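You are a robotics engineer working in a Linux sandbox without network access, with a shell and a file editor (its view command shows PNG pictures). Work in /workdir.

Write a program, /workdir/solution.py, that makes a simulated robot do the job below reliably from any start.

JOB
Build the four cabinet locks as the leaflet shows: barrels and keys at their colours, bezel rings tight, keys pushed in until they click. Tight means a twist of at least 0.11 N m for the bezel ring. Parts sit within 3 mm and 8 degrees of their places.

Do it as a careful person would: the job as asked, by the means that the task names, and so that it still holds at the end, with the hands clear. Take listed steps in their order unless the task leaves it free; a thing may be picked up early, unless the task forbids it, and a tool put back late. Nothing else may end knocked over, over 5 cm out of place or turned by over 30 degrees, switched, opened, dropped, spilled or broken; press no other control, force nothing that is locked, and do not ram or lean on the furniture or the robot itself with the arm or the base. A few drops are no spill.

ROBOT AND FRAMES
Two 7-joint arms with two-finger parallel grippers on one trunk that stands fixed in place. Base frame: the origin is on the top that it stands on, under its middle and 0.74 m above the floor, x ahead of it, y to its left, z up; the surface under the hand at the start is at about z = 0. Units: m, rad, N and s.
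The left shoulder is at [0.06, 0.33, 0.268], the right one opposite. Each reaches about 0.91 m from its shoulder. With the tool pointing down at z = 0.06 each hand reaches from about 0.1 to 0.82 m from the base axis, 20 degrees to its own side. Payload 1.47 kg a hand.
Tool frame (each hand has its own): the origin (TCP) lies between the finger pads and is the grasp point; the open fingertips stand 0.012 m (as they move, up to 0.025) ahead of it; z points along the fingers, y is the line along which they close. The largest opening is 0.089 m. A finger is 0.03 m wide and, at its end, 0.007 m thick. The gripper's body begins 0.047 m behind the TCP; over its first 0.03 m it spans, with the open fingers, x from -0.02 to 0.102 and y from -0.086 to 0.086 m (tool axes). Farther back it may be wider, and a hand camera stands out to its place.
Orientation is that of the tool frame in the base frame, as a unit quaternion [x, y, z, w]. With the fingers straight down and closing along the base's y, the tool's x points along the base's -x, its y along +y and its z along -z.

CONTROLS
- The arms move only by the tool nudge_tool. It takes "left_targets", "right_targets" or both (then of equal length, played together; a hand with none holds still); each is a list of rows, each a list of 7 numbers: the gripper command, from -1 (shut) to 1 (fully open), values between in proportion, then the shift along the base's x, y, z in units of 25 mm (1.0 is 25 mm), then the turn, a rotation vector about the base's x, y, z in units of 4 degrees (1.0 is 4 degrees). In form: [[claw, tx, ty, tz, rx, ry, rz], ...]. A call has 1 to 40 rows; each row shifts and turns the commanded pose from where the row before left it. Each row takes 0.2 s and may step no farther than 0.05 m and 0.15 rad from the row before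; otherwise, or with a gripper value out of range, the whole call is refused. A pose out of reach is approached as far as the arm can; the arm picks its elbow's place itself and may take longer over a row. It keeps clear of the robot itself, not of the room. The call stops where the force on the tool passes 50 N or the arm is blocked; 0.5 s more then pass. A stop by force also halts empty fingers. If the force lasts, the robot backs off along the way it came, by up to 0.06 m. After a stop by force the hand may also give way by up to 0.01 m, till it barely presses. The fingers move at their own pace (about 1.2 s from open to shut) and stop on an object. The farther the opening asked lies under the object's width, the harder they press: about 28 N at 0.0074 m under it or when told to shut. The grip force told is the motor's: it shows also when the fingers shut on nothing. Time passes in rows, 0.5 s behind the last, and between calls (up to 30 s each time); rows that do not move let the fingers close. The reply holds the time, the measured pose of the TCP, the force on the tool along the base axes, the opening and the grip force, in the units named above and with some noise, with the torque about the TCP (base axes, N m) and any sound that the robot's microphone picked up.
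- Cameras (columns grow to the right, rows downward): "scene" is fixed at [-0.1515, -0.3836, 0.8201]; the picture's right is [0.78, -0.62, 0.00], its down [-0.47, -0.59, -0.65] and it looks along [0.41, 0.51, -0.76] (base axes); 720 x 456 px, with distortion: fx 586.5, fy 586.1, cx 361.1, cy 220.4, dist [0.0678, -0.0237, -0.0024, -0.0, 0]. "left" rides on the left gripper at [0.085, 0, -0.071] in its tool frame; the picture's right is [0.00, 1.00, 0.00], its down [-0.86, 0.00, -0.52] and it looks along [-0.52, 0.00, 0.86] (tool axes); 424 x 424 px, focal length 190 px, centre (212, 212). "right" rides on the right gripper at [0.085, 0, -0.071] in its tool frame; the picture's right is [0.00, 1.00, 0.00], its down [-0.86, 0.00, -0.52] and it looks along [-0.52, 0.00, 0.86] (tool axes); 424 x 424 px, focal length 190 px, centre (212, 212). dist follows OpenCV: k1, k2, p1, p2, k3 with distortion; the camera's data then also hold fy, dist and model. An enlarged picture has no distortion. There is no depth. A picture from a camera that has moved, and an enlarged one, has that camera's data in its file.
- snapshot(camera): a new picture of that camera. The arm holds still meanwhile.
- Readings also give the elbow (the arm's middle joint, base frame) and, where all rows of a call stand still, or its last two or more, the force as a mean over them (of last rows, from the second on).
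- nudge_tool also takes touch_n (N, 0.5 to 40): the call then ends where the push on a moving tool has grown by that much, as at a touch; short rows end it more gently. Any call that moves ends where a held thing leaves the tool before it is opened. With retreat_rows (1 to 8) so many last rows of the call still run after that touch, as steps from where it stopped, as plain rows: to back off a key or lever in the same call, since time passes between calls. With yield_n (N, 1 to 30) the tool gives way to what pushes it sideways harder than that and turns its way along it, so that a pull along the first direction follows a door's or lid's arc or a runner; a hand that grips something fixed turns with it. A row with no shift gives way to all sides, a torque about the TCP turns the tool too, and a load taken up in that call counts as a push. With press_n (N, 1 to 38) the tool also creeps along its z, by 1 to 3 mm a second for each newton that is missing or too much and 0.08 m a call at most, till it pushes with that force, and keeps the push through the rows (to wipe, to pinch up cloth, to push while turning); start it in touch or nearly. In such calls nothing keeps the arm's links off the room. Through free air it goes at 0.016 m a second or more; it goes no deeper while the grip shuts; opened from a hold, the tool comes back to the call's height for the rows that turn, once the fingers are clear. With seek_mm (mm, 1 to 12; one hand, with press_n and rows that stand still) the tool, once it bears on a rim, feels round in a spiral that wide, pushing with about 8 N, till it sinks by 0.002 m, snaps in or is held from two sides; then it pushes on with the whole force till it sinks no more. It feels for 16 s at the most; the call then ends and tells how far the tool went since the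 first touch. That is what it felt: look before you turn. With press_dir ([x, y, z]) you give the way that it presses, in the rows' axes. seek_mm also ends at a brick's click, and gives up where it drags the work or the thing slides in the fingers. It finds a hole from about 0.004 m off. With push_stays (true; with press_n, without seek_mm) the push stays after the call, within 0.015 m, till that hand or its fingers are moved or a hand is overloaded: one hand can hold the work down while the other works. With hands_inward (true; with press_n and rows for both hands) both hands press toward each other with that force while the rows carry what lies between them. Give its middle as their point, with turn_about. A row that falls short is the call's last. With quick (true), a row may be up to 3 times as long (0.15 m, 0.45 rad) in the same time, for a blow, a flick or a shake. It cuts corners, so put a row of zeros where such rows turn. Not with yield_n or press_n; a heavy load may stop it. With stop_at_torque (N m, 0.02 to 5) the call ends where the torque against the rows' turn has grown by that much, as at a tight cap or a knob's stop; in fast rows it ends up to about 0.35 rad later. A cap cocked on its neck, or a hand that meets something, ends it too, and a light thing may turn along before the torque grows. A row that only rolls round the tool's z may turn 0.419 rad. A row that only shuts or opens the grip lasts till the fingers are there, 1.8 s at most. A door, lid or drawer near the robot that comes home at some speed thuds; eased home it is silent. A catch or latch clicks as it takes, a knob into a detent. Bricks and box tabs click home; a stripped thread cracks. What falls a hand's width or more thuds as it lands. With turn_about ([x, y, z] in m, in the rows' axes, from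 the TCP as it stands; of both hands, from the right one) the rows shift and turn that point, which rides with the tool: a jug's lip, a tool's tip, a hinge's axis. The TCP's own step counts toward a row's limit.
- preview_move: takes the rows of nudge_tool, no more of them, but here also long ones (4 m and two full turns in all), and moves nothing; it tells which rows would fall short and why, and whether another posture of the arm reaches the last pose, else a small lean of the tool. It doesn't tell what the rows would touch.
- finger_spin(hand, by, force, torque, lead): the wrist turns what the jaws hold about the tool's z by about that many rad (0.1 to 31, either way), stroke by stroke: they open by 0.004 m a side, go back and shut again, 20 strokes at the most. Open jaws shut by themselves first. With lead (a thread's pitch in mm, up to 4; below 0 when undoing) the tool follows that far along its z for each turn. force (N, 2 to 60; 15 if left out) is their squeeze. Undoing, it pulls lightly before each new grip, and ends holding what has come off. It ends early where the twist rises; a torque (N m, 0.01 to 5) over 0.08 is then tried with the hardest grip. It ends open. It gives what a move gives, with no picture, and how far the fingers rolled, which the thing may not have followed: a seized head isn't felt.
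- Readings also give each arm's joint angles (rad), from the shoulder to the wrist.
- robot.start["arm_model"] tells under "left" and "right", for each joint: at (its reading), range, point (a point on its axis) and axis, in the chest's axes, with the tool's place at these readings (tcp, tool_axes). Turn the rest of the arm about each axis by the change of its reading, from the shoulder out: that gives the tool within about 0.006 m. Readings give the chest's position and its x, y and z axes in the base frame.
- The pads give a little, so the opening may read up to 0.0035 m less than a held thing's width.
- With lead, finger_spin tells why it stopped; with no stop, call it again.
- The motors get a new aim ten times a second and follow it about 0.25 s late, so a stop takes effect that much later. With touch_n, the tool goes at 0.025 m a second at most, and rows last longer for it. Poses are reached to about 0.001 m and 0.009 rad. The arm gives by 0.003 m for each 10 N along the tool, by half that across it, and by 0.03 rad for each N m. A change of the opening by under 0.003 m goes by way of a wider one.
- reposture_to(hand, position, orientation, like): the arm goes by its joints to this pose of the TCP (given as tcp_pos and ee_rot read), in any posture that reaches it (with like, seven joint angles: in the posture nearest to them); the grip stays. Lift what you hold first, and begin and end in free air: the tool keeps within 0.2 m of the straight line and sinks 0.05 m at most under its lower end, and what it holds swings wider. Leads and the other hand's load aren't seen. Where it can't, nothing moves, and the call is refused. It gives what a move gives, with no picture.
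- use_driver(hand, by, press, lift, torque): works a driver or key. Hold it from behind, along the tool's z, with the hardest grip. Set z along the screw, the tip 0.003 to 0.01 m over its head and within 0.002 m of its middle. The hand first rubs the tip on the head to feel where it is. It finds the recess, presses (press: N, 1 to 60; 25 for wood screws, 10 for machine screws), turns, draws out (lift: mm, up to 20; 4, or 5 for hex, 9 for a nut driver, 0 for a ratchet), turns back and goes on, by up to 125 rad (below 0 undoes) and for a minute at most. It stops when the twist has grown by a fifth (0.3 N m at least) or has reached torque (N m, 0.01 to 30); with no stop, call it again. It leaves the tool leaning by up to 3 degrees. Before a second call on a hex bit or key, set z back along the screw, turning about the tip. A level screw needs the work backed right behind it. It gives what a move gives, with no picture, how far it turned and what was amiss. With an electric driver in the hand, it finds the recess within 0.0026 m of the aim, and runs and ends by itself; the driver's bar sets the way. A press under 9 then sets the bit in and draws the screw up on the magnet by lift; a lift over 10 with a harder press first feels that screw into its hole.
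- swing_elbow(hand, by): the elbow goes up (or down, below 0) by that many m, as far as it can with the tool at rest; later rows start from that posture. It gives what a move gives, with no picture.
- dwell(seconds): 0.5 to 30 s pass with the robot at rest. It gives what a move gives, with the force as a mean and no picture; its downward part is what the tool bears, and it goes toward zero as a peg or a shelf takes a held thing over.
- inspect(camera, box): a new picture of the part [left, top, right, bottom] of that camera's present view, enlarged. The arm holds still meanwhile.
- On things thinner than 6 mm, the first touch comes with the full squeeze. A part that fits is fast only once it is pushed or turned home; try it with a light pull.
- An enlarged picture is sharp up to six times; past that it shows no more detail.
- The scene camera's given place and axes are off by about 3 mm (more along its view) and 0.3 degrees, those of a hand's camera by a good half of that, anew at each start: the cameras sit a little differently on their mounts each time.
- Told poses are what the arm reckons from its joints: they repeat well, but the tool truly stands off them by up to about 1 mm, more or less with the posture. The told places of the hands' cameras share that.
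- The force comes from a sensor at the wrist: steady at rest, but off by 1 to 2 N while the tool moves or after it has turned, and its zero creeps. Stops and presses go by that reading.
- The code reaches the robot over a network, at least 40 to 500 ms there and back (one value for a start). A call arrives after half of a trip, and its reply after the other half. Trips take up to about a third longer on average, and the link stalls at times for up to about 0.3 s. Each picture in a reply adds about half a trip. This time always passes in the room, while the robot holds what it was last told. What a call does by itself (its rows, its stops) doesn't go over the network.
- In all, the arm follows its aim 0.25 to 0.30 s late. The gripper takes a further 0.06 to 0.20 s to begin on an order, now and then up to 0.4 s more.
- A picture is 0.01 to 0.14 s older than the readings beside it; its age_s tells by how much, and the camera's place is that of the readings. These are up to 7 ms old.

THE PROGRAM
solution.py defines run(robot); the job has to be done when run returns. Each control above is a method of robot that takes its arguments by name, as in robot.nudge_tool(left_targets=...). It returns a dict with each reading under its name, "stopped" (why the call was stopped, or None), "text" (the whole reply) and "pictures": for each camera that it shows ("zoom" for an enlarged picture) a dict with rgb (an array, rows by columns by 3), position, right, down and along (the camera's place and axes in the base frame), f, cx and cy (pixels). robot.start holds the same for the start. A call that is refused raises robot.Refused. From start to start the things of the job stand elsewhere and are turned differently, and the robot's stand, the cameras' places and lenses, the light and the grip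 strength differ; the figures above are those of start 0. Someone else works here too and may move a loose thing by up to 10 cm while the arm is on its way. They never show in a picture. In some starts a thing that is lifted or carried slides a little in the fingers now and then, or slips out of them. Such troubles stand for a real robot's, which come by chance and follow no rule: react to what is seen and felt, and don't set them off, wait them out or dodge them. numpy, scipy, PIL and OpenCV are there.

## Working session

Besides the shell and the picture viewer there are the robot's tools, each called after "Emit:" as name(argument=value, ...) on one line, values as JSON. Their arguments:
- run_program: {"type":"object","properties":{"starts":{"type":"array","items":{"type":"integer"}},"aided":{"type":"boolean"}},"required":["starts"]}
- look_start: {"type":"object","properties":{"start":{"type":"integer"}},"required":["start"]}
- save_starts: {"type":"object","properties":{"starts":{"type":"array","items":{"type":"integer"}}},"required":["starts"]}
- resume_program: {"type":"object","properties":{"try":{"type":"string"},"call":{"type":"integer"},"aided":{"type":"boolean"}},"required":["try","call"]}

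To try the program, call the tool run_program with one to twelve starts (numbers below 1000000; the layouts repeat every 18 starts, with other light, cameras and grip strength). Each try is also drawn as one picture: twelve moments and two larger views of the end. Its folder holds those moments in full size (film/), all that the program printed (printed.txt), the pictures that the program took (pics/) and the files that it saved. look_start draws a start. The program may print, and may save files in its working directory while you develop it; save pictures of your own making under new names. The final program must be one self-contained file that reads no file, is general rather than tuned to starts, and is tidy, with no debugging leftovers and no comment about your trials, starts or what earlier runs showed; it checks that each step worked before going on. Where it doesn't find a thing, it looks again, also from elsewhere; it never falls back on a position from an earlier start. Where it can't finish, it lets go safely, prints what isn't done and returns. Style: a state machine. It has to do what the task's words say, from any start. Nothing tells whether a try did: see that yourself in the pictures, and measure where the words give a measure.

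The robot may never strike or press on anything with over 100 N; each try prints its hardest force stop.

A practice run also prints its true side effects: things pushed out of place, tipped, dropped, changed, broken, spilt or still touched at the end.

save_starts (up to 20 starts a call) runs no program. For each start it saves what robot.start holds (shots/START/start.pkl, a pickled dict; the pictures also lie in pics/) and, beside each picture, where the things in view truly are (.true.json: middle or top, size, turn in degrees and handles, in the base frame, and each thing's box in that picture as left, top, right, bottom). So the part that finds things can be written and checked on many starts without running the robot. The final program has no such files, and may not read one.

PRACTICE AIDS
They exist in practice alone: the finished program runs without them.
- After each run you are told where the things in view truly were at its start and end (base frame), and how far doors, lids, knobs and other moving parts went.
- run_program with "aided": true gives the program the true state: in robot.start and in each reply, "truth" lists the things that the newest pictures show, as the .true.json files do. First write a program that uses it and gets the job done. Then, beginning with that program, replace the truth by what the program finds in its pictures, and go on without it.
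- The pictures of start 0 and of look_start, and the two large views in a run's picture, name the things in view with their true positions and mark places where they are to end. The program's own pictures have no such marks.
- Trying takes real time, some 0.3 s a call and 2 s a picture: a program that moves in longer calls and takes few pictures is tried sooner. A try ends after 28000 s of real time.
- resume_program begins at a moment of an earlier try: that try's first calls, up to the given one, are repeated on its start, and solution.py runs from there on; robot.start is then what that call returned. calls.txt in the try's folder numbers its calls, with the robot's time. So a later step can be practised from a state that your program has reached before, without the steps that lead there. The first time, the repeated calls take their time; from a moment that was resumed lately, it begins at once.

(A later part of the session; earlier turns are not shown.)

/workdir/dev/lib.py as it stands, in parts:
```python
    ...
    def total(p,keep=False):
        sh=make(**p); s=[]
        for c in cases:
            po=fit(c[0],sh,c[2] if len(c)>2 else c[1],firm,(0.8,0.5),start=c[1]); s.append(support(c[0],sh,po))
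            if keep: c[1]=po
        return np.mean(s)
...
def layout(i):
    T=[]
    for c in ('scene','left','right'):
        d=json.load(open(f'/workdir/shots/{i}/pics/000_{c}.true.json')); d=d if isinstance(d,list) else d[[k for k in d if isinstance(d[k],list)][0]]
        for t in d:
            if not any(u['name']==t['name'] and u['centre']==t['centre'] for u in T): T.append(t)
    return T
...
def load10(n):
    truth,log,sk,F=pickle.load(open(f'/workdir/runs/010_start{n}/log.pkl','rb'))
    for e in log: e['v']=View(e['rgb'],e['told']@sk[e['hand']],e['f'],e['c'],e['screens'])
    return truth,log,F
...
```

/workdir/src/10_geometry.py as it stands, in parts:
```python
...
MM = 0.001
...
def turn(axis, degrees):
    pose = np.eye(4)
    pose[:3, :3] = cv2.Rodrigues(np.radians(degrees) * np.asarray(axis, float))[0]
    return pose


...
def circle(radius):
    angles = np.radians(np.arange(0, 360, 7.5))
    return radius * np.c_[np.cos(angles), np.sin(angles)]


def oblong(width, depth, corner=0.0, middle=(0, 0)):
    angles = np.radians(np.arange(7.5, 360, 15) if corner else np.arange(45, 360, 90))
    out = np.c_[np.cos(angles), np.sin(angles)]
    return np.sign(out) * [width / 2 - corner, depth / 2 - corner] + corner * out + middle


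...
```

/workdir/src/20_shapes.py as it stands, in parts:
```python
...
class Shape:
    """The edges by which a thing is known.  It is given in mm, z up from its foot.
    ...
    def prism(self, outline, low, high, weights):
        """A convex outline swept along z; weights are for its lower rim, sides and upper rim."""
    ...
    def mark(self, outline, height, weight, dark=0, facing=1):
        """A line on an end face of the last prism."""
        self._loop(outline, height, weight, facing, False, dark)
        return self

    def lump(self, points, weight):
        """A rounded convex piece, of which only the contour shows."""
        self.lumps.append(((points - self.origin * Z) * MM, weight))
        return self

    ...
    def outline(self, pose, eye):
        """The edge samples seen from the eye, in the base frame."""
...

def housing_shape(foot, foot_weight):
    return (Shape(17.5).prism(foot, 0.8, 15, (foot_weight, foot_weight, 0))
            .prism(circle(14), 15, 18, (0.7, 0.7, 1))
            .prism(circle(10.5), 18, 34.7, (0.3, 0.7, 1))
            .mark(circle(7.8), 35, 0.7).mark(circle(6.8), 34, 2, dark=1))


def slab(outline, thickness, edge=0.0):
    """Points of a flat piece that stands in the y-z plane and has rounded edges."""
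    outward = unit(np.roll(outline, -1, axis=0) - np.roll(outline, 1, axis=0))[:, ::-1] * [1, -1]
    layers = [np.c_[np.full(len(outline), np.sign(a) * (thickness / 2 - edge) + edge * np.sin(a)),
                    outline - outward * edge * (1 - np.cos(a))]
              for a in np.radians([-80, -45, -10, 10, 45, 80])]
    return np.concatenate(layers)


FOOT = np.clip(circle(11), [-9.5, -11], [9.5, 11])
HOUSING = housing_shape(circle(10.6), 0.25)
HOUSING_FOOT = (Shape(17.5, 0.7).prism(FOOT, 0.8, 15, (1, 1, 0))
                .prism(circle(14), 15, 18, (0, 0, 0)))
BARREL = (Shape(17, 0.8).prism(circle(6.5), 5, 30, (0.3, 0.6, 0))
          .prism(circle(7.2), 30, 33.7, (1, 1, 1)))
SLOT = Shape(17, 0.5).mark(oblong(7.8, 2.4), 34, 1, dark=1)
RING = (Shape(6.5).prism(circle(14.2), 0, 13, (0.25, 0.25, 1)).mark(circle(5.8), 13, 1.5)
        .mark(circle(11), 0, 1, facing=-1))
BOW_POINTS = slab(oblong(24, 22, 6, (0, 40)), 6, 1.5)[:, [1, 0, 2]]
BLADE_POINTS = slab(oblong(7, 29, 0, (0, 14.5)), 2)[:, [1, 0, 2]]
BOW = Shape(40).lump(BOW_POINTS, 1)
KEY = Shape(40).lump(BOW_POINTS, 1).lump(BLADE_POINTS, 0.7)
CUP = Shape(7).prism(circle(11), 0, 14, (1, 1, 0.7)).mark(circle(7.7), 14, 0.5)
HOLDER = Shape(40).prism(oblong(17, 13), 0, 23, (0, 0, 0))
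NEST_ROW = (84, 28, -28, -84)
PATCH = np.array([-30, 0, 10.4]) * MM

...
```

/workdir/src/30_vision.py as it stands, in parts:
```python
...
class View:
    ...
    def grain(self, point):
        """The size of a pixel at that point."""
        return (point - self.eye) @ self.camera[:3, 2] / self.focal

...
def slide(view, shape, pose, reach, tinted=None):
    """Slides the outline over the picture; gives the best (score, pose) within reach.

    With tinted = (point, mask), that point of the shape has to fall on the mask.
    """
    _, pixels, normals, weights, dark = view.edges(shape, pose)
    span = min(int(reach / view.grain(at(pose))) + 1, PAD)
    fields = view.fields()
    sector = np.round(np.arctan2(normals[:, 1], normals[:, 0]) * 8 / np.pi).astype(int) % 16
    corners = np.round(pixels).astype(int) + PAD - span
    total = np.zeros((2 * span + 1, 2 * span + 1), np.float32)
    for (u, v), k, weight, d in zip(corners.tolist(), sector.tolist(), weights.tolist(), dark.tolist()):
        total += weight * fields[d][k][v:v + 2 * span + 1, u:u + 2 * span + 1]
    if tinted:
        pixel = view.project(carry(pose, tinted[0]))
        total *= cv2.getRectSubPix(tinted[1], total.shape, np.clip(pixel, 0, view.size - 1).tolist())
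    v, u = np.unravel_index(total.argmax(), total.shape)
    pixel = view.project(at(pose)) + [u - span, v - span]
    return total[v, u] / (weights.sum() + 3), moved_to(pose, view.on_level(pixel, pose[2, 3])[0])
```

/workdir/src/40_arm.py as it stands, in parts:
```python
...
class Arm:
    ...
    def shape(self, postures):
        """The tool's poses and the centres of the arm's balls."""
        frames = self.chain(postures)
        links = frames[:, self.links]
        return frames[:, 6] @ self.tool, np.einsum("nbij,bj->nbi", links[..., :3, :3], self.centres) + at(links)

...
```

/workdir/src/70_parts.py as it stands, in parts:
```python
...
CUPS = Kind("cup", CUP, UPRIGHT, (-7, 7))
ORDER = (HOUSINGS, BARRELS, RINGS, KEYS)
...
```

```bash
cd /workdir && cat src/60*.py src/70*.py src/80*.py
```

```text
# ---------------------------------------------------------------------------- the fixed things

COLOURS = ("red", "yellow", "green", "blue")
BOARD_HEIGHT = 0.008


def blobs(view, colour, height):
    """The outlines of the picture's patches of that colour, laid on a level plane."""
    mask = cv2.morphologyEx(view.tint(colour).astype(np.uint8), cv2.MORPH_OPEN, np.ones((3, 3), np.uint8))
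    contours = cv2.findContours(mask, cv2.RETR_EXTERNAL, cv2.CHAIN_APPROX_NONE)[0]
    return [view.on_level(contour[:, 0], height)[:, :2].astype(np.float32) for contour in contours]


def find_fixture(views):
    """The fixture's pose, tried from every patch of colour that has a colour mark's size."""
    best, best_score = None, 80
    firmness, reaches = doubt((9, 9, 2), (0.2, 0.2, 4)), (7, 5, 3, 2, 1.5)
    for view, colour in itertools.product(views, COLOURS):
        for blob in blobs(view, colour, PATCH[2]):
            middle, sides, degrees = cv2.minAreaRect(blob / MM)
            if abs(min(sides) - 15.5) > 3 or abs(max(sides) - 25.5) > 3:
                continue
            for flip, y in itertools.product((0, 180), NEST_ROW):
                pose = (shift(np.r_[middle, 0] * MM) @ turn(Z, degrees + flip + 90 * (sides[0] > sides[1]))
                        @ shift([-PATCH[0], -y * MM, 0]))
                pose = fit([view], FIXTURE, pose, firmness, reaches)
                if support([view], FIXTURE, pose) < 0.5:
                    continue
                score = sum((support([other], FIXTURE, fit([other], FIXTURE, pose, firmness, reaches)) - 0.45)
                            * other.edges(FIXTURE, pose)[3].sum() for other in views)
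                if score > best_score:
                    best, best_score = levelled(pose), score
    return best


def levelled(pose):
    return shift(at(pose) * [1, 1, 0]) @ turn(Z, heading(pose[:3, 0]))


def mark_colours(views, fixture):
    """The colour of the mark at each nest, or None unless all four show."""
    shares = np.zeros((4, 4))
    for view, (n, y), (c, colour) in itertools.product(views, enumerate(NEST_ROW), enumerate(COLOURS)):
        points = carry(fixture, PATCH + block((-5, y - 10, 0), (5, y + 10, 0.1), 2.5))
        if view.shows(points).all():
            shares[n, c] = max(shares[n, c], sample(view.tint(colour), view.project(points)).mean())
    order = max(itertools.permutations(range(4)), key=lambda order: shares[range(4), order].sum())
    return [COLOURS[c] for c in order] if np.sort(shares[range(4), order])[1] > 0.3 else None


def find_leaflet(views):
    """The pose of the middle of the leaflet's foot, x pointing behind it, from its rim,
    which is brighter and less blue than the bench."""
    slope = unit(np.array([LEAFLET_DEPTH, 0, LEAFLET_HEIGHT]))
    rim = [(y * Y, slope) for y in np.linspace(-0.19, 0.19, 16)]
    rim += [(side * LEAFLET_WIDTH / 2 * Y + s * slope, -side * Y)
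            for side in (-1, 1) for s in np.linspace(0.02, 0.1, 5)]
    rim, inward = (np.array(column) for column in zip(*rim))
    papers = [np.dstack([view.logs.min(2), 2 * (view.logs[..., 0] - view.logs[..., 2])]) for view in views]

    def contrast(places, step):
        poses = np.array([shift([x, y, 0]) @ turn(Z, yaw) for x, y, yaw in places])
        sides = [points @ poses[:, :3, :3].transpose(0, 2, 1) + at(poses)[:, None]
                 for points in (rim + step * inward, rim - step * inward)]
        total, count = 0, 0
        for view, paper in zip(views, papers):
            shown = view.shows(sides[0]) & view.shows(sides[1])
            inside, outside = (sample(paper, view.project(points)) for points in sides)
            total, count = total + shown * np.clip((inside - outside).min(-1), -0.05, 0.25), count + shown
        return (total / np.maximum(count, 1)).mean(1)

    places = np.array(list(itertools.product(np.arange(0.3, 0.68, 0.015), np.arange(-0.4, 0.4, 0.02), range(-24, 25, 4))))
    place = places[contrast(places, 0.012).argmax()]
    for step in (0.006, 0.003):
        places = place + np.array(list(itertools.product(range(-4, 5), repeat=3))) * step * [0.5, 0.8, 150]
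        scores = contrast(places, step)
        place = places[scores > scores.max() - 0.003].mean(0)
    return shift([place[0], place[1], 0]) @ turn(Z, place[2]) if scores.max() > 0.06 else None


def find_boards(views):
    """The corner points of the wooden boards."""
    wood = np.zeros(MAP_SIZE, np.float32)
    for view in views:
        for blob in blobs(view, "wood", BOARD_HEIGHT):
            if cv2.contourArea(blob / MM) > 900 and blob[:, 0].min() > 0.02:
                stamp(wood, raised(blob, 1))
    contours = cv2.findContours(wood.astype(np.uint8), cv2.RETR_EXTERNAL, cv2.CHAIN_APPROX_SIMPLE)[0]
    return [raised(cv2.boxPoints(cv2.minAreaRect(contour))[:, ::-1] * MM + MAP_CORNER, BOARD_HEIGHT)
            for contour in contours]


def calibrate(views, fixture):
    """How a camera truly sits against its told pose, from views of the fixture; also its pose."""
    told, skew, guess = [view.camera for view in views], np.eye(4), fixture
    firm_fixture, firm_skew = doubt((9, 9, 0.05), (0.1, 0.1, 2)), doubt((2, 2, 3), (0.25, 0.25, 0.25))
    for view in views:
        apparent = slide(view.coarse(at(fixture), 0.7 * MM), FIXTURE, fixture, 0.012)[1]
        view.camera = shift(at(fixture) - at(apparent)) @ view.camera
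    for reach in (2.5, 2, 1.5, 1, 0.8, 0.8):
        matrix, vector = np.zeros((12, 12)), np.zeros(12)
        matrix[:6, :6], vector[:6] = firm_fixture, firm_fixture @ step_between(fixture, guess)
        matrix[6:, 6:] = firm_skew
        for view, camera in zip(views, told):
            axes, lever = camera[:3, :3], np.cross(np.eye(3), at(fixture) - at(camera))
            effect = np.c_[np.eye(6), np.block([[-axes, lever @ axes], [np.zeros((3, 3)), -axes]])]
            stiffness, force = pull(view, FIXTURE, fixture, reach * MM)
            present = effect[:, 6:] @ step_between(np.eye(4), inv(camera) @ view.camera)
            matrix += effect.T @ stiffness @ effect
            vector += effect.T @ (force + stiffness @ present)
        solution = np.linalg.solve(matrix, vector)
        fixture, skew = nudged(fixture, solution[:6]), nudged(np.eye(4), solution[6:])
        for view, camera in zip(views, told):
            view.camera = camera @ skew
    return skew, fixture


# ---------------------------------------------------------------------------- the parts

def leaning(tilts, step, spins=(0,)):
    return [turn(Z, way) @ turn(Y, lean) @ turn(Z, spin)
            for lean in tilts for way in range(0, 360, step) for spin in spins]


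class Kind:
    """A sort of part: its shape, the ways it can rest, and where and how wide it is gripped."""

    def __init__(self, name, shape, rests, ends=(0, 0), grips=(), holds=(), paint=None):
        self.name, self.shape, self.rests = name, shape, rests
        self.foot, self.top = np.array(ends) * MM
        self.grips, self.holds = grips, np.array(holds) * MM
        self.pieces = shape.pieces()
        self.paint = None if paint is None else self.pieces[paint]

    def depth(self, pose):
        """How far the part reaches below its origin when it is turned like that."""
        return -min((np.concatenate(self.pieces) @ pose[2, :3]).min(), self.foot * pose[2, 2])


UPRIGHT = [np.eye(4)]
AROUND = range(0, 360, 15)
HOUSINGS = Kind("housing", HOUSING, UPRIGHT + leaning([20], 45) + leaning([72, 100], 15), (-17.5, 17.5),
                [(spin, 0.021) for spin in AROUND], (9.5, 13))
BARRELS = Kind("barrel", BARREL, UPRIGHT + leaning([25], 45) + leaning([68, 88, 108], 15), (-17, 17),
               [(spin, 0.0144) for spin in AROUND], (15, 11), paint=1)
RINGS = Kind("bezel ring", RING, UPRIGHT + leaning([22, 158], 45) + leaning([90], 15) + [turn(Y, 180)], (-6.5, 6.5),
             [(spin, 0.0286) for spin in AROUND], (3,))
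KEYS = Kind("key", KEY, leaning([0], 15)[:12] + leaning([65, 88, 105], 15, [90]), (-40, 11),
            [(0, 0.006), (180, 0.006), (90, 0.024), (270, 0.024)], (3, 6, 0), paint=0)
CUPS = Kind("cup", CUP, UPRIGHT, (-7, 7))
ORDER = (HOUSINGS, BARRELS, RINGS, KEYS)


class Part:
    def __init__(self, kind, colour, pose, score=0.0):
        self.kind, self.colour, self.pose, self.score = kind, colour, pose, score

    @property
    def sort(self):
        return self.kind, self.colour

    def pieces(self):
        return [carry(self.pose, piece) for piece in self.kind.pieces]

    def __str__(self):
        return f"{self.colour} {self.kind.name}" if self.colour else self.kind.name


def likeness(view, kind, colour, pose):
    """0..1 for how well the picture's colours and shades suit the part at that pose."""
    if colour:
        hull = cv2.convexHull(np.round(view.project(carry(pose, kind.paint))).astype(np.int32))
        inside = cv2.fillConvexPoly(np.zeros(view.size[::-1], np.uint8), hull, 1)
        near, far = (cv2.dilate(inside, np.ones((3, 3), np.uint8), iterations=int(r / view.grain(at(pose))) + 1)
                     for r in (0.8 * MM, 3 * MM))
        tint, around = view.tint(colour), far - near
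        filled, spilt = ((tint * zone).sum() / (zone.sum() + 1) for zone in (inside, around))
        return float(np.clip(2 * filled - 0.4, 0, 1) * np.clip(1.05 - spilt, 0.3, 1))
    if kind is RINGS or angle(pose[:3, 2], view.eye - at(pose)) > 55:
        return 1.0
    hole, rim, near = (np.median(view.tones(carry(pose, raised(circle(r * MM), kind.top))).mean(1))
                       for r in (5.6, 9.1, 24))
    if kind is CUPS:
        return float(np.clip(1 + 5 * (near - rim), 0, 1))
    return float(np.clip(4 * (rim - hole) - 0.2, 0, 1) * np.clip(1.6 + 4 * (rim - near), 0.4, 1))


def refine(view, kind, colour, pose):
    """Fits a rough pose to the view; gives the part with its score."""
    firmness = doubt((6, 6, 4), (10, 10, 10))
    rough = fit([view.coarse(at(pose))], kind.shape, pose, firmness, (3, 2.2, 1.6, 1.2))
    if view.grain(at(pose)) < 0.4 * MM:
        rough = fit([view], kind.shape, pose, firmness, (1.2, 0.9, 0.7, 0.5, 0.5), rough)
    shown = view.edges(kind.shape, rough)[3].sum() / (kind.shape.outline(rough, view.eye)[:, 6].sum() * kind.shape.spacing / MM)
    score = support([view], kind.shape, rough) * likeness(view, kind, colour, rough) * min(1, 1.7 * shown)
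    return Part(kind, colour, rough, score)


def recognise(view, kind, colour, point, reach, floor, tries=1, least=0.2):
    """The best match for such a part within reach of a point, however it rests; or None."""
    small = view.coarse(point)
    tinted = None
    if colour:
        mask = np.minimum(1, 2.5 * cv2.blur(small.tint(colour), (9, 9)))
        tinted = (kind.paint.mean(0), mask)
        side = 2 * int((reach + 0.02) / small.grain(point))
        if cv2.getRectSubPix(mask, (side, side), np.clip(small.project(point), 0, small.size - 1).tolist()).max() < 0.8:
            return None
    matches = [slide(small, kind.shape, moved_to(rest, point), reach, tinted) for rest in kind.rests]
    parts = []
    for score, pose in sorted(matches, key=lambda m: -m[0])[:tries]:
        if score > least:
            level = min(height_at(floor, at(pose)), 0.01) + kind.depth(pose)
            if kind is KEYS and tilt(pose) < 30:
                level = kind.depth(pose) + BOARD_HEIGHT
            parts.append(refine(view, kind, colour, moved_to(pose, view.on_level(view.project(at(pose)), level)[0])))
    return max(parts, key=lambda part: part.score, default=None)


def sightings(view, sorts, room):
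    """Everything in a view from above that may be a part of these sorts."""
    ticks = (np.arange(6) + 0.5) / 6
    points = view.on_level(np.array(list(itertools.product(ticks, ticks))) * view.size, 0.02)
    du, dv = view.slopes
    busy = cv2.blur((np.hypot(du, dv).mean(2) > 2 * view.faint).astype(np.float32), tuple(view.size // 4))
    points = points[sample(busy, view.project(points)) > 0.01]
    found = [recognise(view, kind, colour, point, 0.65 * view.size[0] / 6 * view.grain(point), room.floor, 2, 0.25)
             for point in points for kind, colour in sorts]
    return [part for part in found if part and not behind(at(part.pose)[None], view.eye, room.leaflet)[0]]


# ---------------------------------------------------------------------------- looking around

TILES = [(x, y) for y in (-0.315, -0.105, 0.105, 0.315) for x in (0.09, 0.29, 0.49)]
WIDER_TILES = [(x, y) for y in (-0.6, -0.42, -0.21, 0, 0.21, 0.42) for x in (0, 0.19, 0.39, 0.58)]


class Scout:
    """Takes the cameras around and keeps track of where things are."""

    def __init__(self, hands):
        self.hands, self.room = hands, Room(hands)
        self.fixture, self.colours = None, None
        self.parts, self.furniture = [], []

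    def refresh(self, *without):
        """Brings the room's map up to date, leaving out some parts."""
        self.room.furnish(self.furniture + [piece for part in self.parts if part not in without
                                            for piece in part.pieces()])

    def photo_from(self, hands, poses, costs, point, field):
        """A view of the point from the best of these tool poses that a hand can reach, or None."""
        poses, hand = np.array(poses), hands[0]
        sight = np.linspace(at(hand.mount), carry(inv(poses[0]), point), 12)[:8]
        points = tool_points(hand, max(h.width for h in hands))
        costs = np.where(self.room.headroom(poses, points, 10) > 0.015, costs, np.inf)
        reached = self.room.reach(self.room.options(hands, poses[:, None], costs, np.r_[points, sight]), poses[:, None])
        return reached and reached[0].photo(point, field)

    def overview(self, spot):
        """A view of the bench around a spot from high above."""
        point, poses, costs = np.r_[spot[:2], 0], [], []
        inward = (HUB - point) / max(norm(HUB - point), 0.25)
        for lean, roll in itertools.product((0.06, 0.13, 0.22), range(0, 360, 30)):
            way = unit(0.4 * Z + lean * inward)
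            poses.append(pointed(shift(point + 0.41 * way) @ tool_turn(roll), -way) @ inv(self.hands[0].mount))
            costs.append(15 * lean + 1.5 * (roll % 90 > 0))
        return self.photo_from(self.hands, poses, costs, point, 0.3)

    def close_look(self, point, hands=None, yaw=None, distance=0.1, field=0.08):
        """A view of a point from near by, if possible with the tool turned to that yaw."""
        poses, costs = [], []
        for way, pitch in itertools.product(range(0, 360, 20), (0, -20, -40, 15)):
            poses.append(shift(point) @ tool_turn(way, pitch) @ shift(-distance * Z))
            costs.append(abs(pitch) / 10 + (0 if yaw is None else abs((way - yaw + 180) % 360 - 180) / 20))
        return self.photo_from(hands or self.hands, poses, costs, point, field)

    def map_bench(self, views):
        """Finds the fixture, the boards and the leaflet; False if the fixture does not show."""
        self.fixture = find_fixture(views)
        self.colours = None if self.fixture is None else mark_colours(views, self.fixture)
        if not self.colours:
            return False
        for piece in find_boards(views) + [carry(self.fixture, piece) for piece in FIXTURE.pieces()]:
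            stamp(self.room.floor, piece)
        for hand in self.hands:
            self.furniture.append(raised(circle(0.065) + hand.arm.shoulder[:2], 0.015))
        x, y, _ = at(self.fixture)
        self.room.walls = [np.array([[0, -1, 0, -y - 0.595]]), np.array([[-1, 0, 0, -x - 0.45]])]
        leaflet = find_leaflet(views)
        self.room.leaflet = leaflet_planes(shift((x + 0.17) * X), 2) if leaflet is None else leaflet_planes(leaflet)
        self.refresh()
        return True

    def calibrate(self):
        """Measures how each camera sits on its hand by looking at the fixture from all round."""
        found = []
        for hand in sorted(self.hands, key=lambda hand: -abs(hand.posture - hand.rest).max()):
            views = [self.close_look(at(self.fixture) + 0.016 * Z, [hand], hand.arm.side * yaw, distance, field)
                     for distance, field, yaws in ((0.2, 0.24, (20, 140, 260)), (0.1, 0.13, (260, 140, 20)))
                     for yaw in yaws]
            hand.skew, fixture = calibrate([view for view in views if view], self.fixture)
            found.append(fixture)
        self.fixture = levelled(np.mean(found, axis=0))
```

```bash
cd /workdir && cat dev/lib.py dev/fake.py dev/collect.py; cat dev/util.py | head -60; cat mont.py; ls runs; ls /tmp/*.py /tmp/*.pkl
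```

```text
import sys,glob,pickle,time,json
sys.path[:0]=['/workdir/dev','/workdir']
for _f in sorted(glob.glob('/workdir/src/[0-8]*.py')): exec(compile(open(_f).read(),_f,'exec'))
from mont import mont
np.set_printoptions(precision=4,suppress=True,linewidth=200)
def mkview(p,mount=np.eye(4)):
    c=np.eye(4); c[:3]=np.array([p[k] for k in('right','down','along','position')]).T
    return View(p['rgb'],c@mount,p['f'],(p['cx'],p['cy']))
def loadpic(f):
    f=f[:-4] if f.endswith('.png') else f
    d=json.load(open(f+'.json')); d['rgb']=cv2.imread(f+'.png')[:,:,::-1].copy(); return d
def draw(view,items,centre=None,size=0.06,out=420,text=''):
    """items: (shape,pose)"""
    if centre is None: c=view.size/2-.5; half=view.size[0]/2
    else: c=view.project(centre); half=size/2/view.grain(centre)
    s=out/2/half; M=np.array([[s,0,out/2-s*c[0]],[0,s,out/2-s*c[1]]])
    im=cv2.warpAffine(view.rgb[:,:,::-1].astype(np.float32),M,(out,out),flags=cv2.INTER_CUBIC).clip(0,255)
    im=(255*(im/max(im.max(),1))**.75).astype(np.uint8).copy()
    for k,(sh,po) in enumerate(items):
        for u in view.edges(sh,po)[1]:
            u=M@[*u,1]; cv2.circle(im,(int(u[0]*16),int(u[1]*16)),12,[(0,0,255),(0,255,0),(255,0,255),(0,255,255)][k%4],-1,cv2.LINE_AA,4)
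    cv2.putText(im,text,(3,14),0,.5,(0,255,255)); return im
def tune(make,params,cases,firm,rounds=3,step=0.15,fixed=()):
    """cases: list of [views,pose]; maximises support over dims"""
    def total(p,keep=False):
        sh=make(**p); s=[]
        for c in cases:
            po=fit(c[0],sh,c[2] if len(c)>2 else c[1],firm,(0.8,0.5),start=c[1]); s.append(support(c[0],sh,po))
            if keep: c[1]=po
        return np.mean(s)
    for r in range(rounds):
        for k in params:
            if k in fixed: continue
            d=np.array([-2,-1,0,1,2])*step; v=[total({**params,k:params[k]+x}) for x in d]
            a,b,_=np.polyfit(d,v,2); params[k]=round(float(params[k]+(np.clip(-b/2/a,d[0],d[-1]) if a<0 else d[np.argmax(v)])),2)
        print(round(total(params,True),3),params,flush=True)
    return params
class FakeRobot:
    class Refused(Exception): pass
    def __init__(s,i): s.start=pickle.load(open(f'/workdir/shots/{i}/start.pkl','rb'))
def layout(i):
    T=[]
    for c in ('scene','left','right'):
        d=json.load(open(f'/workdir/shots/{i}/pics/000_{c}.true.json')); d=d if isinstance(d,list) else d[[k for k in d if isinstance(d[k],list)][0]]
        for t in d:
            if not any(u['name']==t['name'] and u['centre']==t['centre'] for u in T): T.append(t)
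    return T
RUNS=(38,40,43,44,45,48,49,50,52)
def load10(n):
    truth,log,sk,F=pickle.load(open(f'/workdir/runs/010_start{n}/log.pkl','rb'))
    for e in log: e['v']=View(e['rgb'],e['told']@sk[e['hand']],e['f'],e['c'],e['screens'])
    return truth,log,F
def kind_of(name):
    k=[k for k in ORDER if k.name in name]; return (k[0],name.split()[0] if k[0].paint is not None else None) if k else (None,None)
def floor_of(F):
    fl=np.zeros(MAP_SIZE,np.float32); x,y,_=at(F)
    for p in [raised(oblong(.228,.128,0,(x+.029,y+s*.235)),.008) for s in(-1,1)]+[carry(F,p) for p in FIXTURE.pieces()]: stamp(fl,p)
    return fl
# kinematic stand-in for the robot, to try the planner offline
def fake(i,verbose=False):
    r=FakeRobot(i); H=[Hand(r,n) for n in HANDS]; S=Scout(H); S.moves=[]
    def rp(self,pose,posture):
        self.pose=self.aim=pose; self.posture=posture; S.moves.append((self.name,pose,posture))
        if verbose: print('   rep',self.name,at(pose),posture.round(2))
    Hand.reposture=rp; Hand.photo=lambda self,p,f:(self.name,self.pose,self.posture)
    return H,S
def fake_bench(i,S,ly=0):
    T=layout(i); N=['green key','red key','blue key','yellow key']; k=[t for t in T if t['name'] in N][0]
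    x=k['centre'][0]+0.051-0.054*N.index(k['name']); y=k['centre'][1]+.2645
    g=globals(); old={n:g[n] for n in('find_fixture','mark_colours','find_boards','find_leaflet')}
    g['find_fixture']=lambda v:shift([x,y,0]); g['mark_colours']=lambda v,f:list(COLOURS)
    g['find_boards']=lambda v:[raised(oblong(.228,.128,0,(x+.029,y+s*.235)),.008) for s in(-1,1)]
    g['find_leaflet']=lambda v:shift([x+.205,y+ly,0]); S.map_bench([]); g.update(old)
    return T
import pickle, time
def run(robot):
    t0=time.time(); log=[]; tag=['']
    op=Hand.photo
    def photo(self,point,field):
        v=op(self,point,field); log.append(dict(tag=tag[0],hand=self.name,rgb=v.rgb,told=v.camera@inv(self.skew),f=v.focal,c=v.centre,screens=v.screens,pose=self.pose,aim=self.aim,q=self.posture,point=point)); return v
    Hand.photo=photo
    orp=Hand.reposture
    def rp(self,pose,posture):
        try: r=orp(self,pose,posture)
        except robot.Refused as e: print('REFUSED',tag[0],self.name,at(pose).round(3),posture.round(2),str(e)[:100]); raise
        if abs(self.posture-posture).max()>0.1 or r: print('OFF',tag[0],self.name,posture.round(2),self.posture.round(2),r)
        return r
    Hand.reposture=rp
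    truth=robot.start['truth']
    H=[Hand(robot,n) for n in HANDS]; S=Scout(H)
    try:
        tag[0]='survey'; V=[S.overview(t) for t in TILES]; print('tiles',sum(v is not None for v in V),time.time()-t0); V=[v for v in V if v]
        print(S.map_bench(V)); tag[0]='calib'; S.calibrate()
        for t in sorted(truth,key=lambda t:t['centre'][1]):
            if 'leaf' in t['name']: continue
            tag[0]=t['name']; P=np.array(t['centre'])+[0,0,.015*('key' in t['name'])]
            if not S.close_look(P): print('NOLOOK',t); continue
            h=[h for h in H if h.name==log[-1]['hand']]
            S.close_look(P,h,heading(-h[0].pose[:3,0])+(90 if h[0].posture[6]*h[0].arm.side<0 else -90))
        tag[0]='false'
        for d in ((0,.03,.02),(0,-.09,.02),(.035,.02,.02),(-.03,.08,.02),(.0,-.2,.02),(.12,-.17,.015)):
            S.close_look(at(S.fixture)+d)
    finally:
        pickle.dump((truth,log,{h.name:h.skew for h in H},S.fixture),open('log.pkl','wb')); print('wall',time.time()-t0,len(log))
import numpy as np, cv2, json, pickle, glob
np.set_printoptions(precision=4,suppress=True,linewidth=200)
def load(f):
    f=f[:-4] if f.endswith('.png') else f
    d=json.load(open(f+'.json')); d['rgb']=cv2.imread(f+'.png')[:,:,::-1].copy()
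    for k in('position','right','down','along'): d[k]=np.array(d[k])
    return d
def proj(p,P):
    A=np.array([p['right'],p['down'],p['along']]); q=(np.asarray(P)-p['position'])@A.T
    x=q[...,0]/q[...,2]; y=q[...,1]/q[...,2]
    if 'dist' in p:
        k1,k2,p1,p2,k3=p['dist']; r=np.minimum(x*x+y*y,1.2); s=1+k1*r+k2*r*r+k3*r**3
        x,y=x*s+2*p1*x*y+p2*(r+2*x*x), y*s+p1*(r+2*y*y)+2*p2*x*y
    return np.stack([p['cx']+p['f']*x,p['cy']+p.get('fy',p['f'])*y],-1)
def ray(p,u):
    x=(u[0]-p['cx'])/p['f']; y=(u[1]-p['cy'])/p.get('fy',p['f'])
    if 'dist' in p: x,y=cv2.undistortPoints(np.array([[[x,y]]]),np.eye(3),np.array(p['dist'],float))[0,0]
    d=p['right']*x+p['down']*y+p['along']; return d/np.linalg.norm(d)
def tri(obs):
    A=0;b=0
    for p,u in obs:
        d=ray(p,u); M=np.eye(3)-np.outer(d,d); A=A+M; b=b+M@p['position']
    return np.linalg.solve(A,b)
def onz(p,u,z):
    d=ray(p,u); return p['position']+d*(z-p['position'][2])/d[2]
def ortho(p,x0,x1,y0,y1,z,s):
    X,Y=np.meshgrid(np.arange(x1,x0,-s),np.arange(y1,y0,-s),indexing='ij')
    u=proj(p,np.stack([X,Y,X*0+z],-1)).astype(np.float32)
    return cv2.remap(p['rgb'][:,:,::-1],u[...,0]-.5,u[...,1]-.5,cv2.INTER_LINEAR)
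def plane(p,o,a,b,ra,rb,s,grid=0.005,gam=0.8):
    A,B=np.meshgrid(np.arange(ra[0],ra[1],s),np.arange(rb[0],rb[1],s))
    u=proj(p,np.array(o)+A[...,None]*np.array(a)+B[...,None]*np.array(b)).astype(np.float32)
    im=cv2.remap(p['rgb'][:,:,::-1],u[...,0]-.5,u[...,1]-.5,cv2.INTER_CUBIC); im=(255*(im/255.)**gam).astype(np.uint8)
    if grid:
        ov=im.copy()
        for v in np.arange(np.ceil(ra[0]/grid),ra[1]/grid)*grid:
            j=int(round((v-ra[0])/s)); cv2.line(ov,(j,0),(j,3000),(0,255,255),1); cv2.putText(im,f'{v*1000:.0f}',(j,12),0,.4,(0,0,255))
        for v in np.arange(np.ceil(rb[0]/grid),rb[1]/grid)*grid:
            j=int(round((v-rb[0])/s)); cv2.line(ov,(0,j),(3000,j),(0,255,255),1); cv2.putText(im,f'{v*1000:.0f}',(0,j),0,.4,(0,0,255))
        im=cv2.addWeighted(im,.75,ov,.25,0)
    return im
import sys,cv2,numpy as np
def mont(files,out,cols=3,scale=1.0,label=True):
    ims=[cv2.imread(f) if isinstance(f,str) else f for f in files]
    h=max(i.shape[0] for i in ims); w=max(i.shape[1] for i in ims)
    rows=(len(ims)+cols-1)//cols
    M=np.zeros((rows*h,cols*w,3),np.uint8)
    for k,i in enumerate(ims):
        M[(k//cols)*h:(k//cols)*h+i.shape[0],(k%cols)*w:(k%cols)*w+i.shape[1]]=i
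        if label and isinstance(files[k],str): cv2.putText(M,files[k].split('/')[-1][:-4],((k%cols)*w+3,(k//cols)*h+14),0,0.5,(0,255,255),1)
    if scale!=1: M=cv2.resize(M,None,fx=scale,fy=scale,interpolation=cv2.INTER_AREA if scale<1 else cv2.INTER_CUBIC)
    cv2.imwrite(out,M)
if __name__=='__main__':
    mont(sys.argv[4:],sys.argv[1],int(sys.argv[2]),float(sys.argv[3]))
002_start0
003_start0
004_start2
005_start13
006_start0
007_start0
008_start0
009_start18
009_start20
009_start22
009_start25
009_start27
009_start30
010_start38
010_start39
010_start40
010_start43
010_start44
010_start45
010_start48
010_start49
010_start50
010_start51
010_start52
010_start53
/tmp/a.py
/tmp/cases.pkl
/tmp/m.py
/tmp/t.py
/tmp/tune.py
/tmp/v.py
```

View /workdir/start0/pics/000_scene.png

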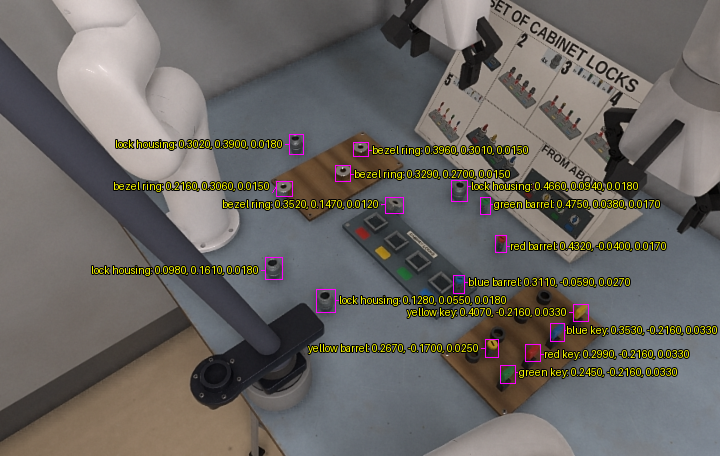

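```bash
cd /workdir && cat > /tmp/a.py <<'EOF'
exec(open('/workdir/dev/lib.py').read())
for i in range(18):
    T=layout(i)
    print(i,' '.join(f"{t['name'].split()[-1][0].upper()}({t['centre'][0]*1000:.0f},{t['centre'][1]*1000:.0f},{t['centre'][2]*1000:.0f})" for t in T if 'key' not in t['name'] and 'leaf' not in t['name']), [t['centre'] for t in T if t['name']=='green key'])
print(layout(0)[0])
EOF
python /tmp/a.py
python mont.py /tmp/m.png 4 0.6 runs/006_start0/pics/010*.png runs/006_start0/pics/041*.png runs/006_start0/pics/066*.png runs/007_start0/pics/089*.png runs/006_start0/pics/012*.png runs/006_start0/pics/034*.png runs/006_start0/pics/049*.png runs/006_start0/pics/080*.png runs/007_start0/pics/093*.png runs/008_start0/pics/105*.png
```

```text
0 H(98,161,18) B(432,-40,17) H(128,55,18) B(267,-170,25) H(302,390,18) B(475,38,17) H(466,94,18) B(311,-59,27) R(216,306,15) R(329,270,15) R(352,147,12) R(396,301,15) [[0.245, -0.216, 0.033]]
1 H(417,68,18) B(338,-100,27) H(464,129,18) B(185,-163,17) H(236,61,18) B(468,-75,17) H(396,1,18) B(299,-207,25) R(233,332,7) R(364,262,15) R(314,386,7) R(500,278,7) [[0.245, -0.266, 0.033]]
2 H(357,109,18) B(336,-85,17) H(153,163,18) B(210,-124,25) H(328,2,13) B(384,-78,17) H(127,-10,18) B(249,-157,25) R(65,134,7) R(329,248,15) R(272,384,7) R(388,306,15) [[0.195, -0.216, 0.033]]
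3 H(396,59,18) B(388,-101,17) H(151,93,18) B(180,-1,17) H(276,340,26) B(382,-32,17) H(232,5,18) B(423,-9,17) R(72,98,7) R(429,145,7) R(295,260,15) R(438,211,11) [[0.245, -0.216, 0.033]]
4 H(189,-54,18) B(376,-108,17) H(423,122,18) B(129,-86,17) H(113,147,18) B(466,-231,7) H(126,45,18) B(336,-211,25) R(202,212,11) R(309,210,15) R(353,263,15) R(373,214,15) [[0.245, -0.266, 0.033]]
5 H(238,-70,18) B(197,-157,17) H(457,317,18) B(238,-237,25) H(400,-9,18) B(410,-187,17) H(107,195,18) B(309,-107,27) R(250,241,15) R(351,327,7) R(327,177,15) R(559,158,7) [[0.245, -0.316, 0.033]]
6 H(98,204,18) B(441,-98,17) H(500,228,18) B(160,-88,17) H(470,297,18) B(454,-189,17) H(438,-143,18) B(301,-165,27) R(288,192,15) R(192,-30,7) R(399,183,15) R(396,8,7) [[0.245, -0.316, 0.033]]
7 H(449,-49,18) B(320,-223,27) H(76,-71,18) B(245,-330,25) H(485,169,18) B(456,-311,17) H(296,-102,28) B(368,-202,17) R(209,198,11) R(269,166,15) R(380,-3,7) R(450,15,7) [[0.245, -0.366, 0.033]]
8 H(367,103,18) B(293,-142,25) H(148,159,18) B(98,46,17) H(193,-87,18) B(332,-160,25) H(304,-28,18) B(228,-178,25) R(139,388,7) R(226,237,15) R(254,296,15) R(383,221,12) [[0.195, -0.216, 0.033]]
9 H(538,144,18) B(353,-257,25) H(263,90,15) B(190,-90,17) H(206,53,18) B(368,-202,17) H(148,44,18) B(196,-124,17) R(157,225,7) R(264,315,7) R(274,191,15) R(339,301,7) [[0.245, -0.316, 0.033]]
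10 H(254,-109,28) B(353,-257,25) H(224,82,18) B(173,-71,17) H(125,244,18) B(559,-254,17) H(431,-159,18) B(386,-166,17) R(217,164,15) R(180,255,7) R(275,200,15) R(289,304,7) [[0.245, -0.316, 0.033]]
11 H(159,122,18) B(450,-117,17) H(164,-61,18) B(375,-204,25) H(411,-15,18) B(474,-293,17) H(397,-81,18) B(216,-153,17) R(235,295,15) R(378,246,15) R(402,354,7) R(423,119,7) [[0.245, -0.266, 0.033]]
12 H(354,36,18) B(336,-213,25) H(78,15,18) B(219,-121,17) H(77,217,18) B(373,-202,25) H(153,-34,18) B(318,-152,7) R(140,100,7) R(395,246,15) R(422,103,7) R(416,186,15) [[0.245, -0.266, 0.033]]
13 H(356,344,26) B(267,-141,25) H(149,35,18) B(228,-129,25) H(435,66,18) B(365,-187,25) H(204,19,18) B(302,-64,27) R(61,215,7) R(282,225,15) R(391,210,12) R(511,316,7) [[0.245, -0.216, 0.033]]
14 H(445,-119,18) B(384,-176,17) H(254,-165,28) B(226,-232,17) H(308,117,26) B(472,-365,17) H(394,158,26) B(175,-239,17) R(152,64,7) R(164,231,7) R(267,284,7) R(450,204,11) [[0.245, -0.366, 0.033]]
15 H(341,120,18) B(353,-104,17) H(308,371,18) B(83,-217,17) H(21,224,18) B(405,-161,17) H(351,59,18) B(271,-211,25) R(148,183,11) R(211,207,15) R(430,302,7) R(375,304,12) [[0.195, -0.266, 0.033]]
16 H(222,241,26) B(370,-267,25) H(107,87,18) B(182,-157,17) H(509,203,18) B(449,-155,17) H(165,-13,18) B(262,-149,27) R(121,193,7) R(325,175,15) R(382,213,15) R(451,165,11) [[0.245, -0.316, 0.033]]
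17 H(305,48,28) B(398,16,17) H(431,393,18) B(207,-96,17) H(399,263,26) B(397,-55,17) H(171,-18,18) B(268,-151,25) R(123,261,7) R(318,262,15) R(333,315,15) R(442,142,7) [[0.245, -0.216, 0.033]]
{'name': 'lock housing', 'centre': [0.098, 0.161, 0.018], 'size': [0.028, 0.028, 0.035], 'yaw': 153.0, 'tilt': 0, 'foot_top_z': [0.0, 0.035], 'box': [265, 257, 282, 279]}
```

View /tmp/m.png

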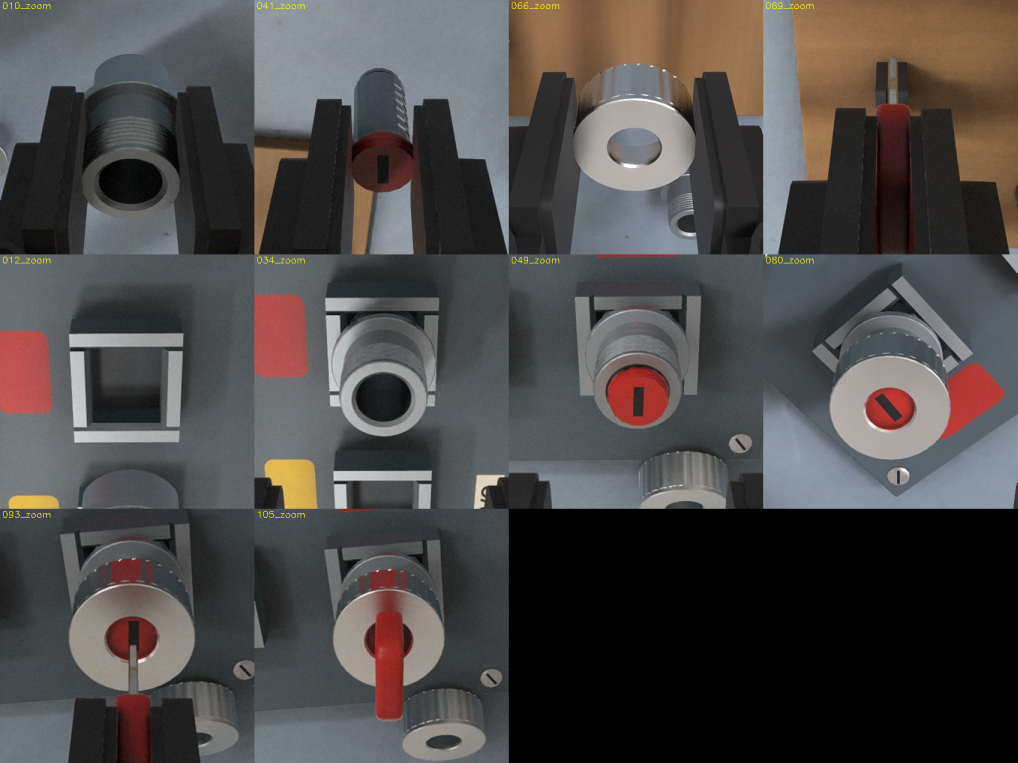

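```bash
cd /workdir && python - <<'EOF'
import re
p='src/20_shapes.py'; s=open(p).read()
a=s.index('def housing_shape'); b=s.index('def slab')
s=s[:a]+s[b:]
a=s.index('FOOT = '); b=s.index('CUP = ')
s=s[:a]+'''FOOT = np.clip(circle(11), [-9.5, -11], [9.5, 11])
HOUSING = (Shape(17.5).prism(circle(10.6), 0.7, 14.4, (0.25, 0.25, 0))
           .prism(circle(14), 14.4, 17.3, (0.7, 0.7, 1))
           .prism(circle(10.55), 17.3, 35.3, (0.3, 0.7, 1))
           .mark(circle(7.85), 35.3, 0.7).mark(circle(6.9), 34.4, 2, dark=1))
HOUSING_FOOT = (Shape(17.5, 0.7).prism(FOOT, 0.7, 14.4, (1, 1, 0))
                .prism(circle(14), 14.4, 17.3, (0, 0, 0)))
BARREL = (Shape(17, 0.8).prism(circle(6.4), 5.4, 30.3, (0.3, 0.7, 0))
          .prism(circle(7.2), 30.3, 33, (1, 1, 0.6)).prism(circle(6.9), 33, 34.1, (0, 0, 0.6)))
SLOT = Shape(17, 0.5).mark(oblong(7.8, 2.4), 34.1, 1, dark=1)
RING = (Shape(6.5).prism(circle(14.4), 0, 13, (0.25, 0.25, 1)).mark(circle(5.8), 12.8, 1.5)
        .mark(circle(11), 0, 1, facing=-1))
BOW_POINTS = slab(oblong(23.2, 23, 7, (0, 40)), 6.2, 1.6)[:, [1, 0, 2]]
BLADE_POINTS = slab(oblong(7, 29, 0, (0, 14.5)), 2)[:, [1, 0, 2]]
BOW = Shape(40).lump(BOW_POINTS, 1)
KEY = Shape(40).lump(BOW_POINTS, 1).lump(BLADE_POINTS, 0.7)
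'''+s[b:]
open(p,'w').write(s)
p='src/30_vision.py'; s=open(p).read()
s=s.replace("return total[v, u] / (weights.sum() + 3),","return total[v, u] / 255 / (weights.sum() + 3),")
open(p,'w').write(s)
EOF
cat > /tmp/a.py <<'EOF'
exec(open('/workdir/dev/lib.py').read())
for k in ORDER+(CUPS,):
    print(k.name,[round(k.shape.outline(turn(Y,a)@turn(Z,90),np.array([0,0,.2]))[:,6].sum()*k.shape.spacing/MM) for a in (0,10,20,30,45,60,75,90,110,150,180)])
truth,log,F=load10(38)
print([ (e['tag'],e['hand']) for e in log][24:32], truth[0], log[30]['v'].grain(log[30]['point']), log[3]['v'].grain(log[3]['point']),log[3]['rgb'].shape)
EOF
python /tmp/a.py
```

```text
housing [274, 288, 305, 314, 319, 323, 327, 149, 160, 131, 78]
barrel [53, 76, 95, 99, 104, 105, 106, 90, 105, 101, 25]
bezel ring [144, 151, 158, 159, 160, 160, 161, 58, 138, 131, 91]
key [77, 139, 142, 141, 142, 141, 139, 132, 139, 141, 77]
cup [72, 109, 123, 129, 129, 132, 132, 82, 119, 117, 68]
[('red key', 'right'), ('red key', 'right'), ('yellow key', 'right'), ('yellow key', 'right'), ('green key', 'right'), ('green key', 'right'), ('blue key', 'right'), ('blue key', 'right')] {'name': 'lock housing', 'centre': [0.357, 0.108, 0.018], 'size': [0.028, 0.028, 0.035], 'yaw': -5.0, 'tilt': 0, 'foot_top_z': [0.0, 0.035]} 0.00018586753160296566 0.000703738423215348 (424, 424, 3)
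```

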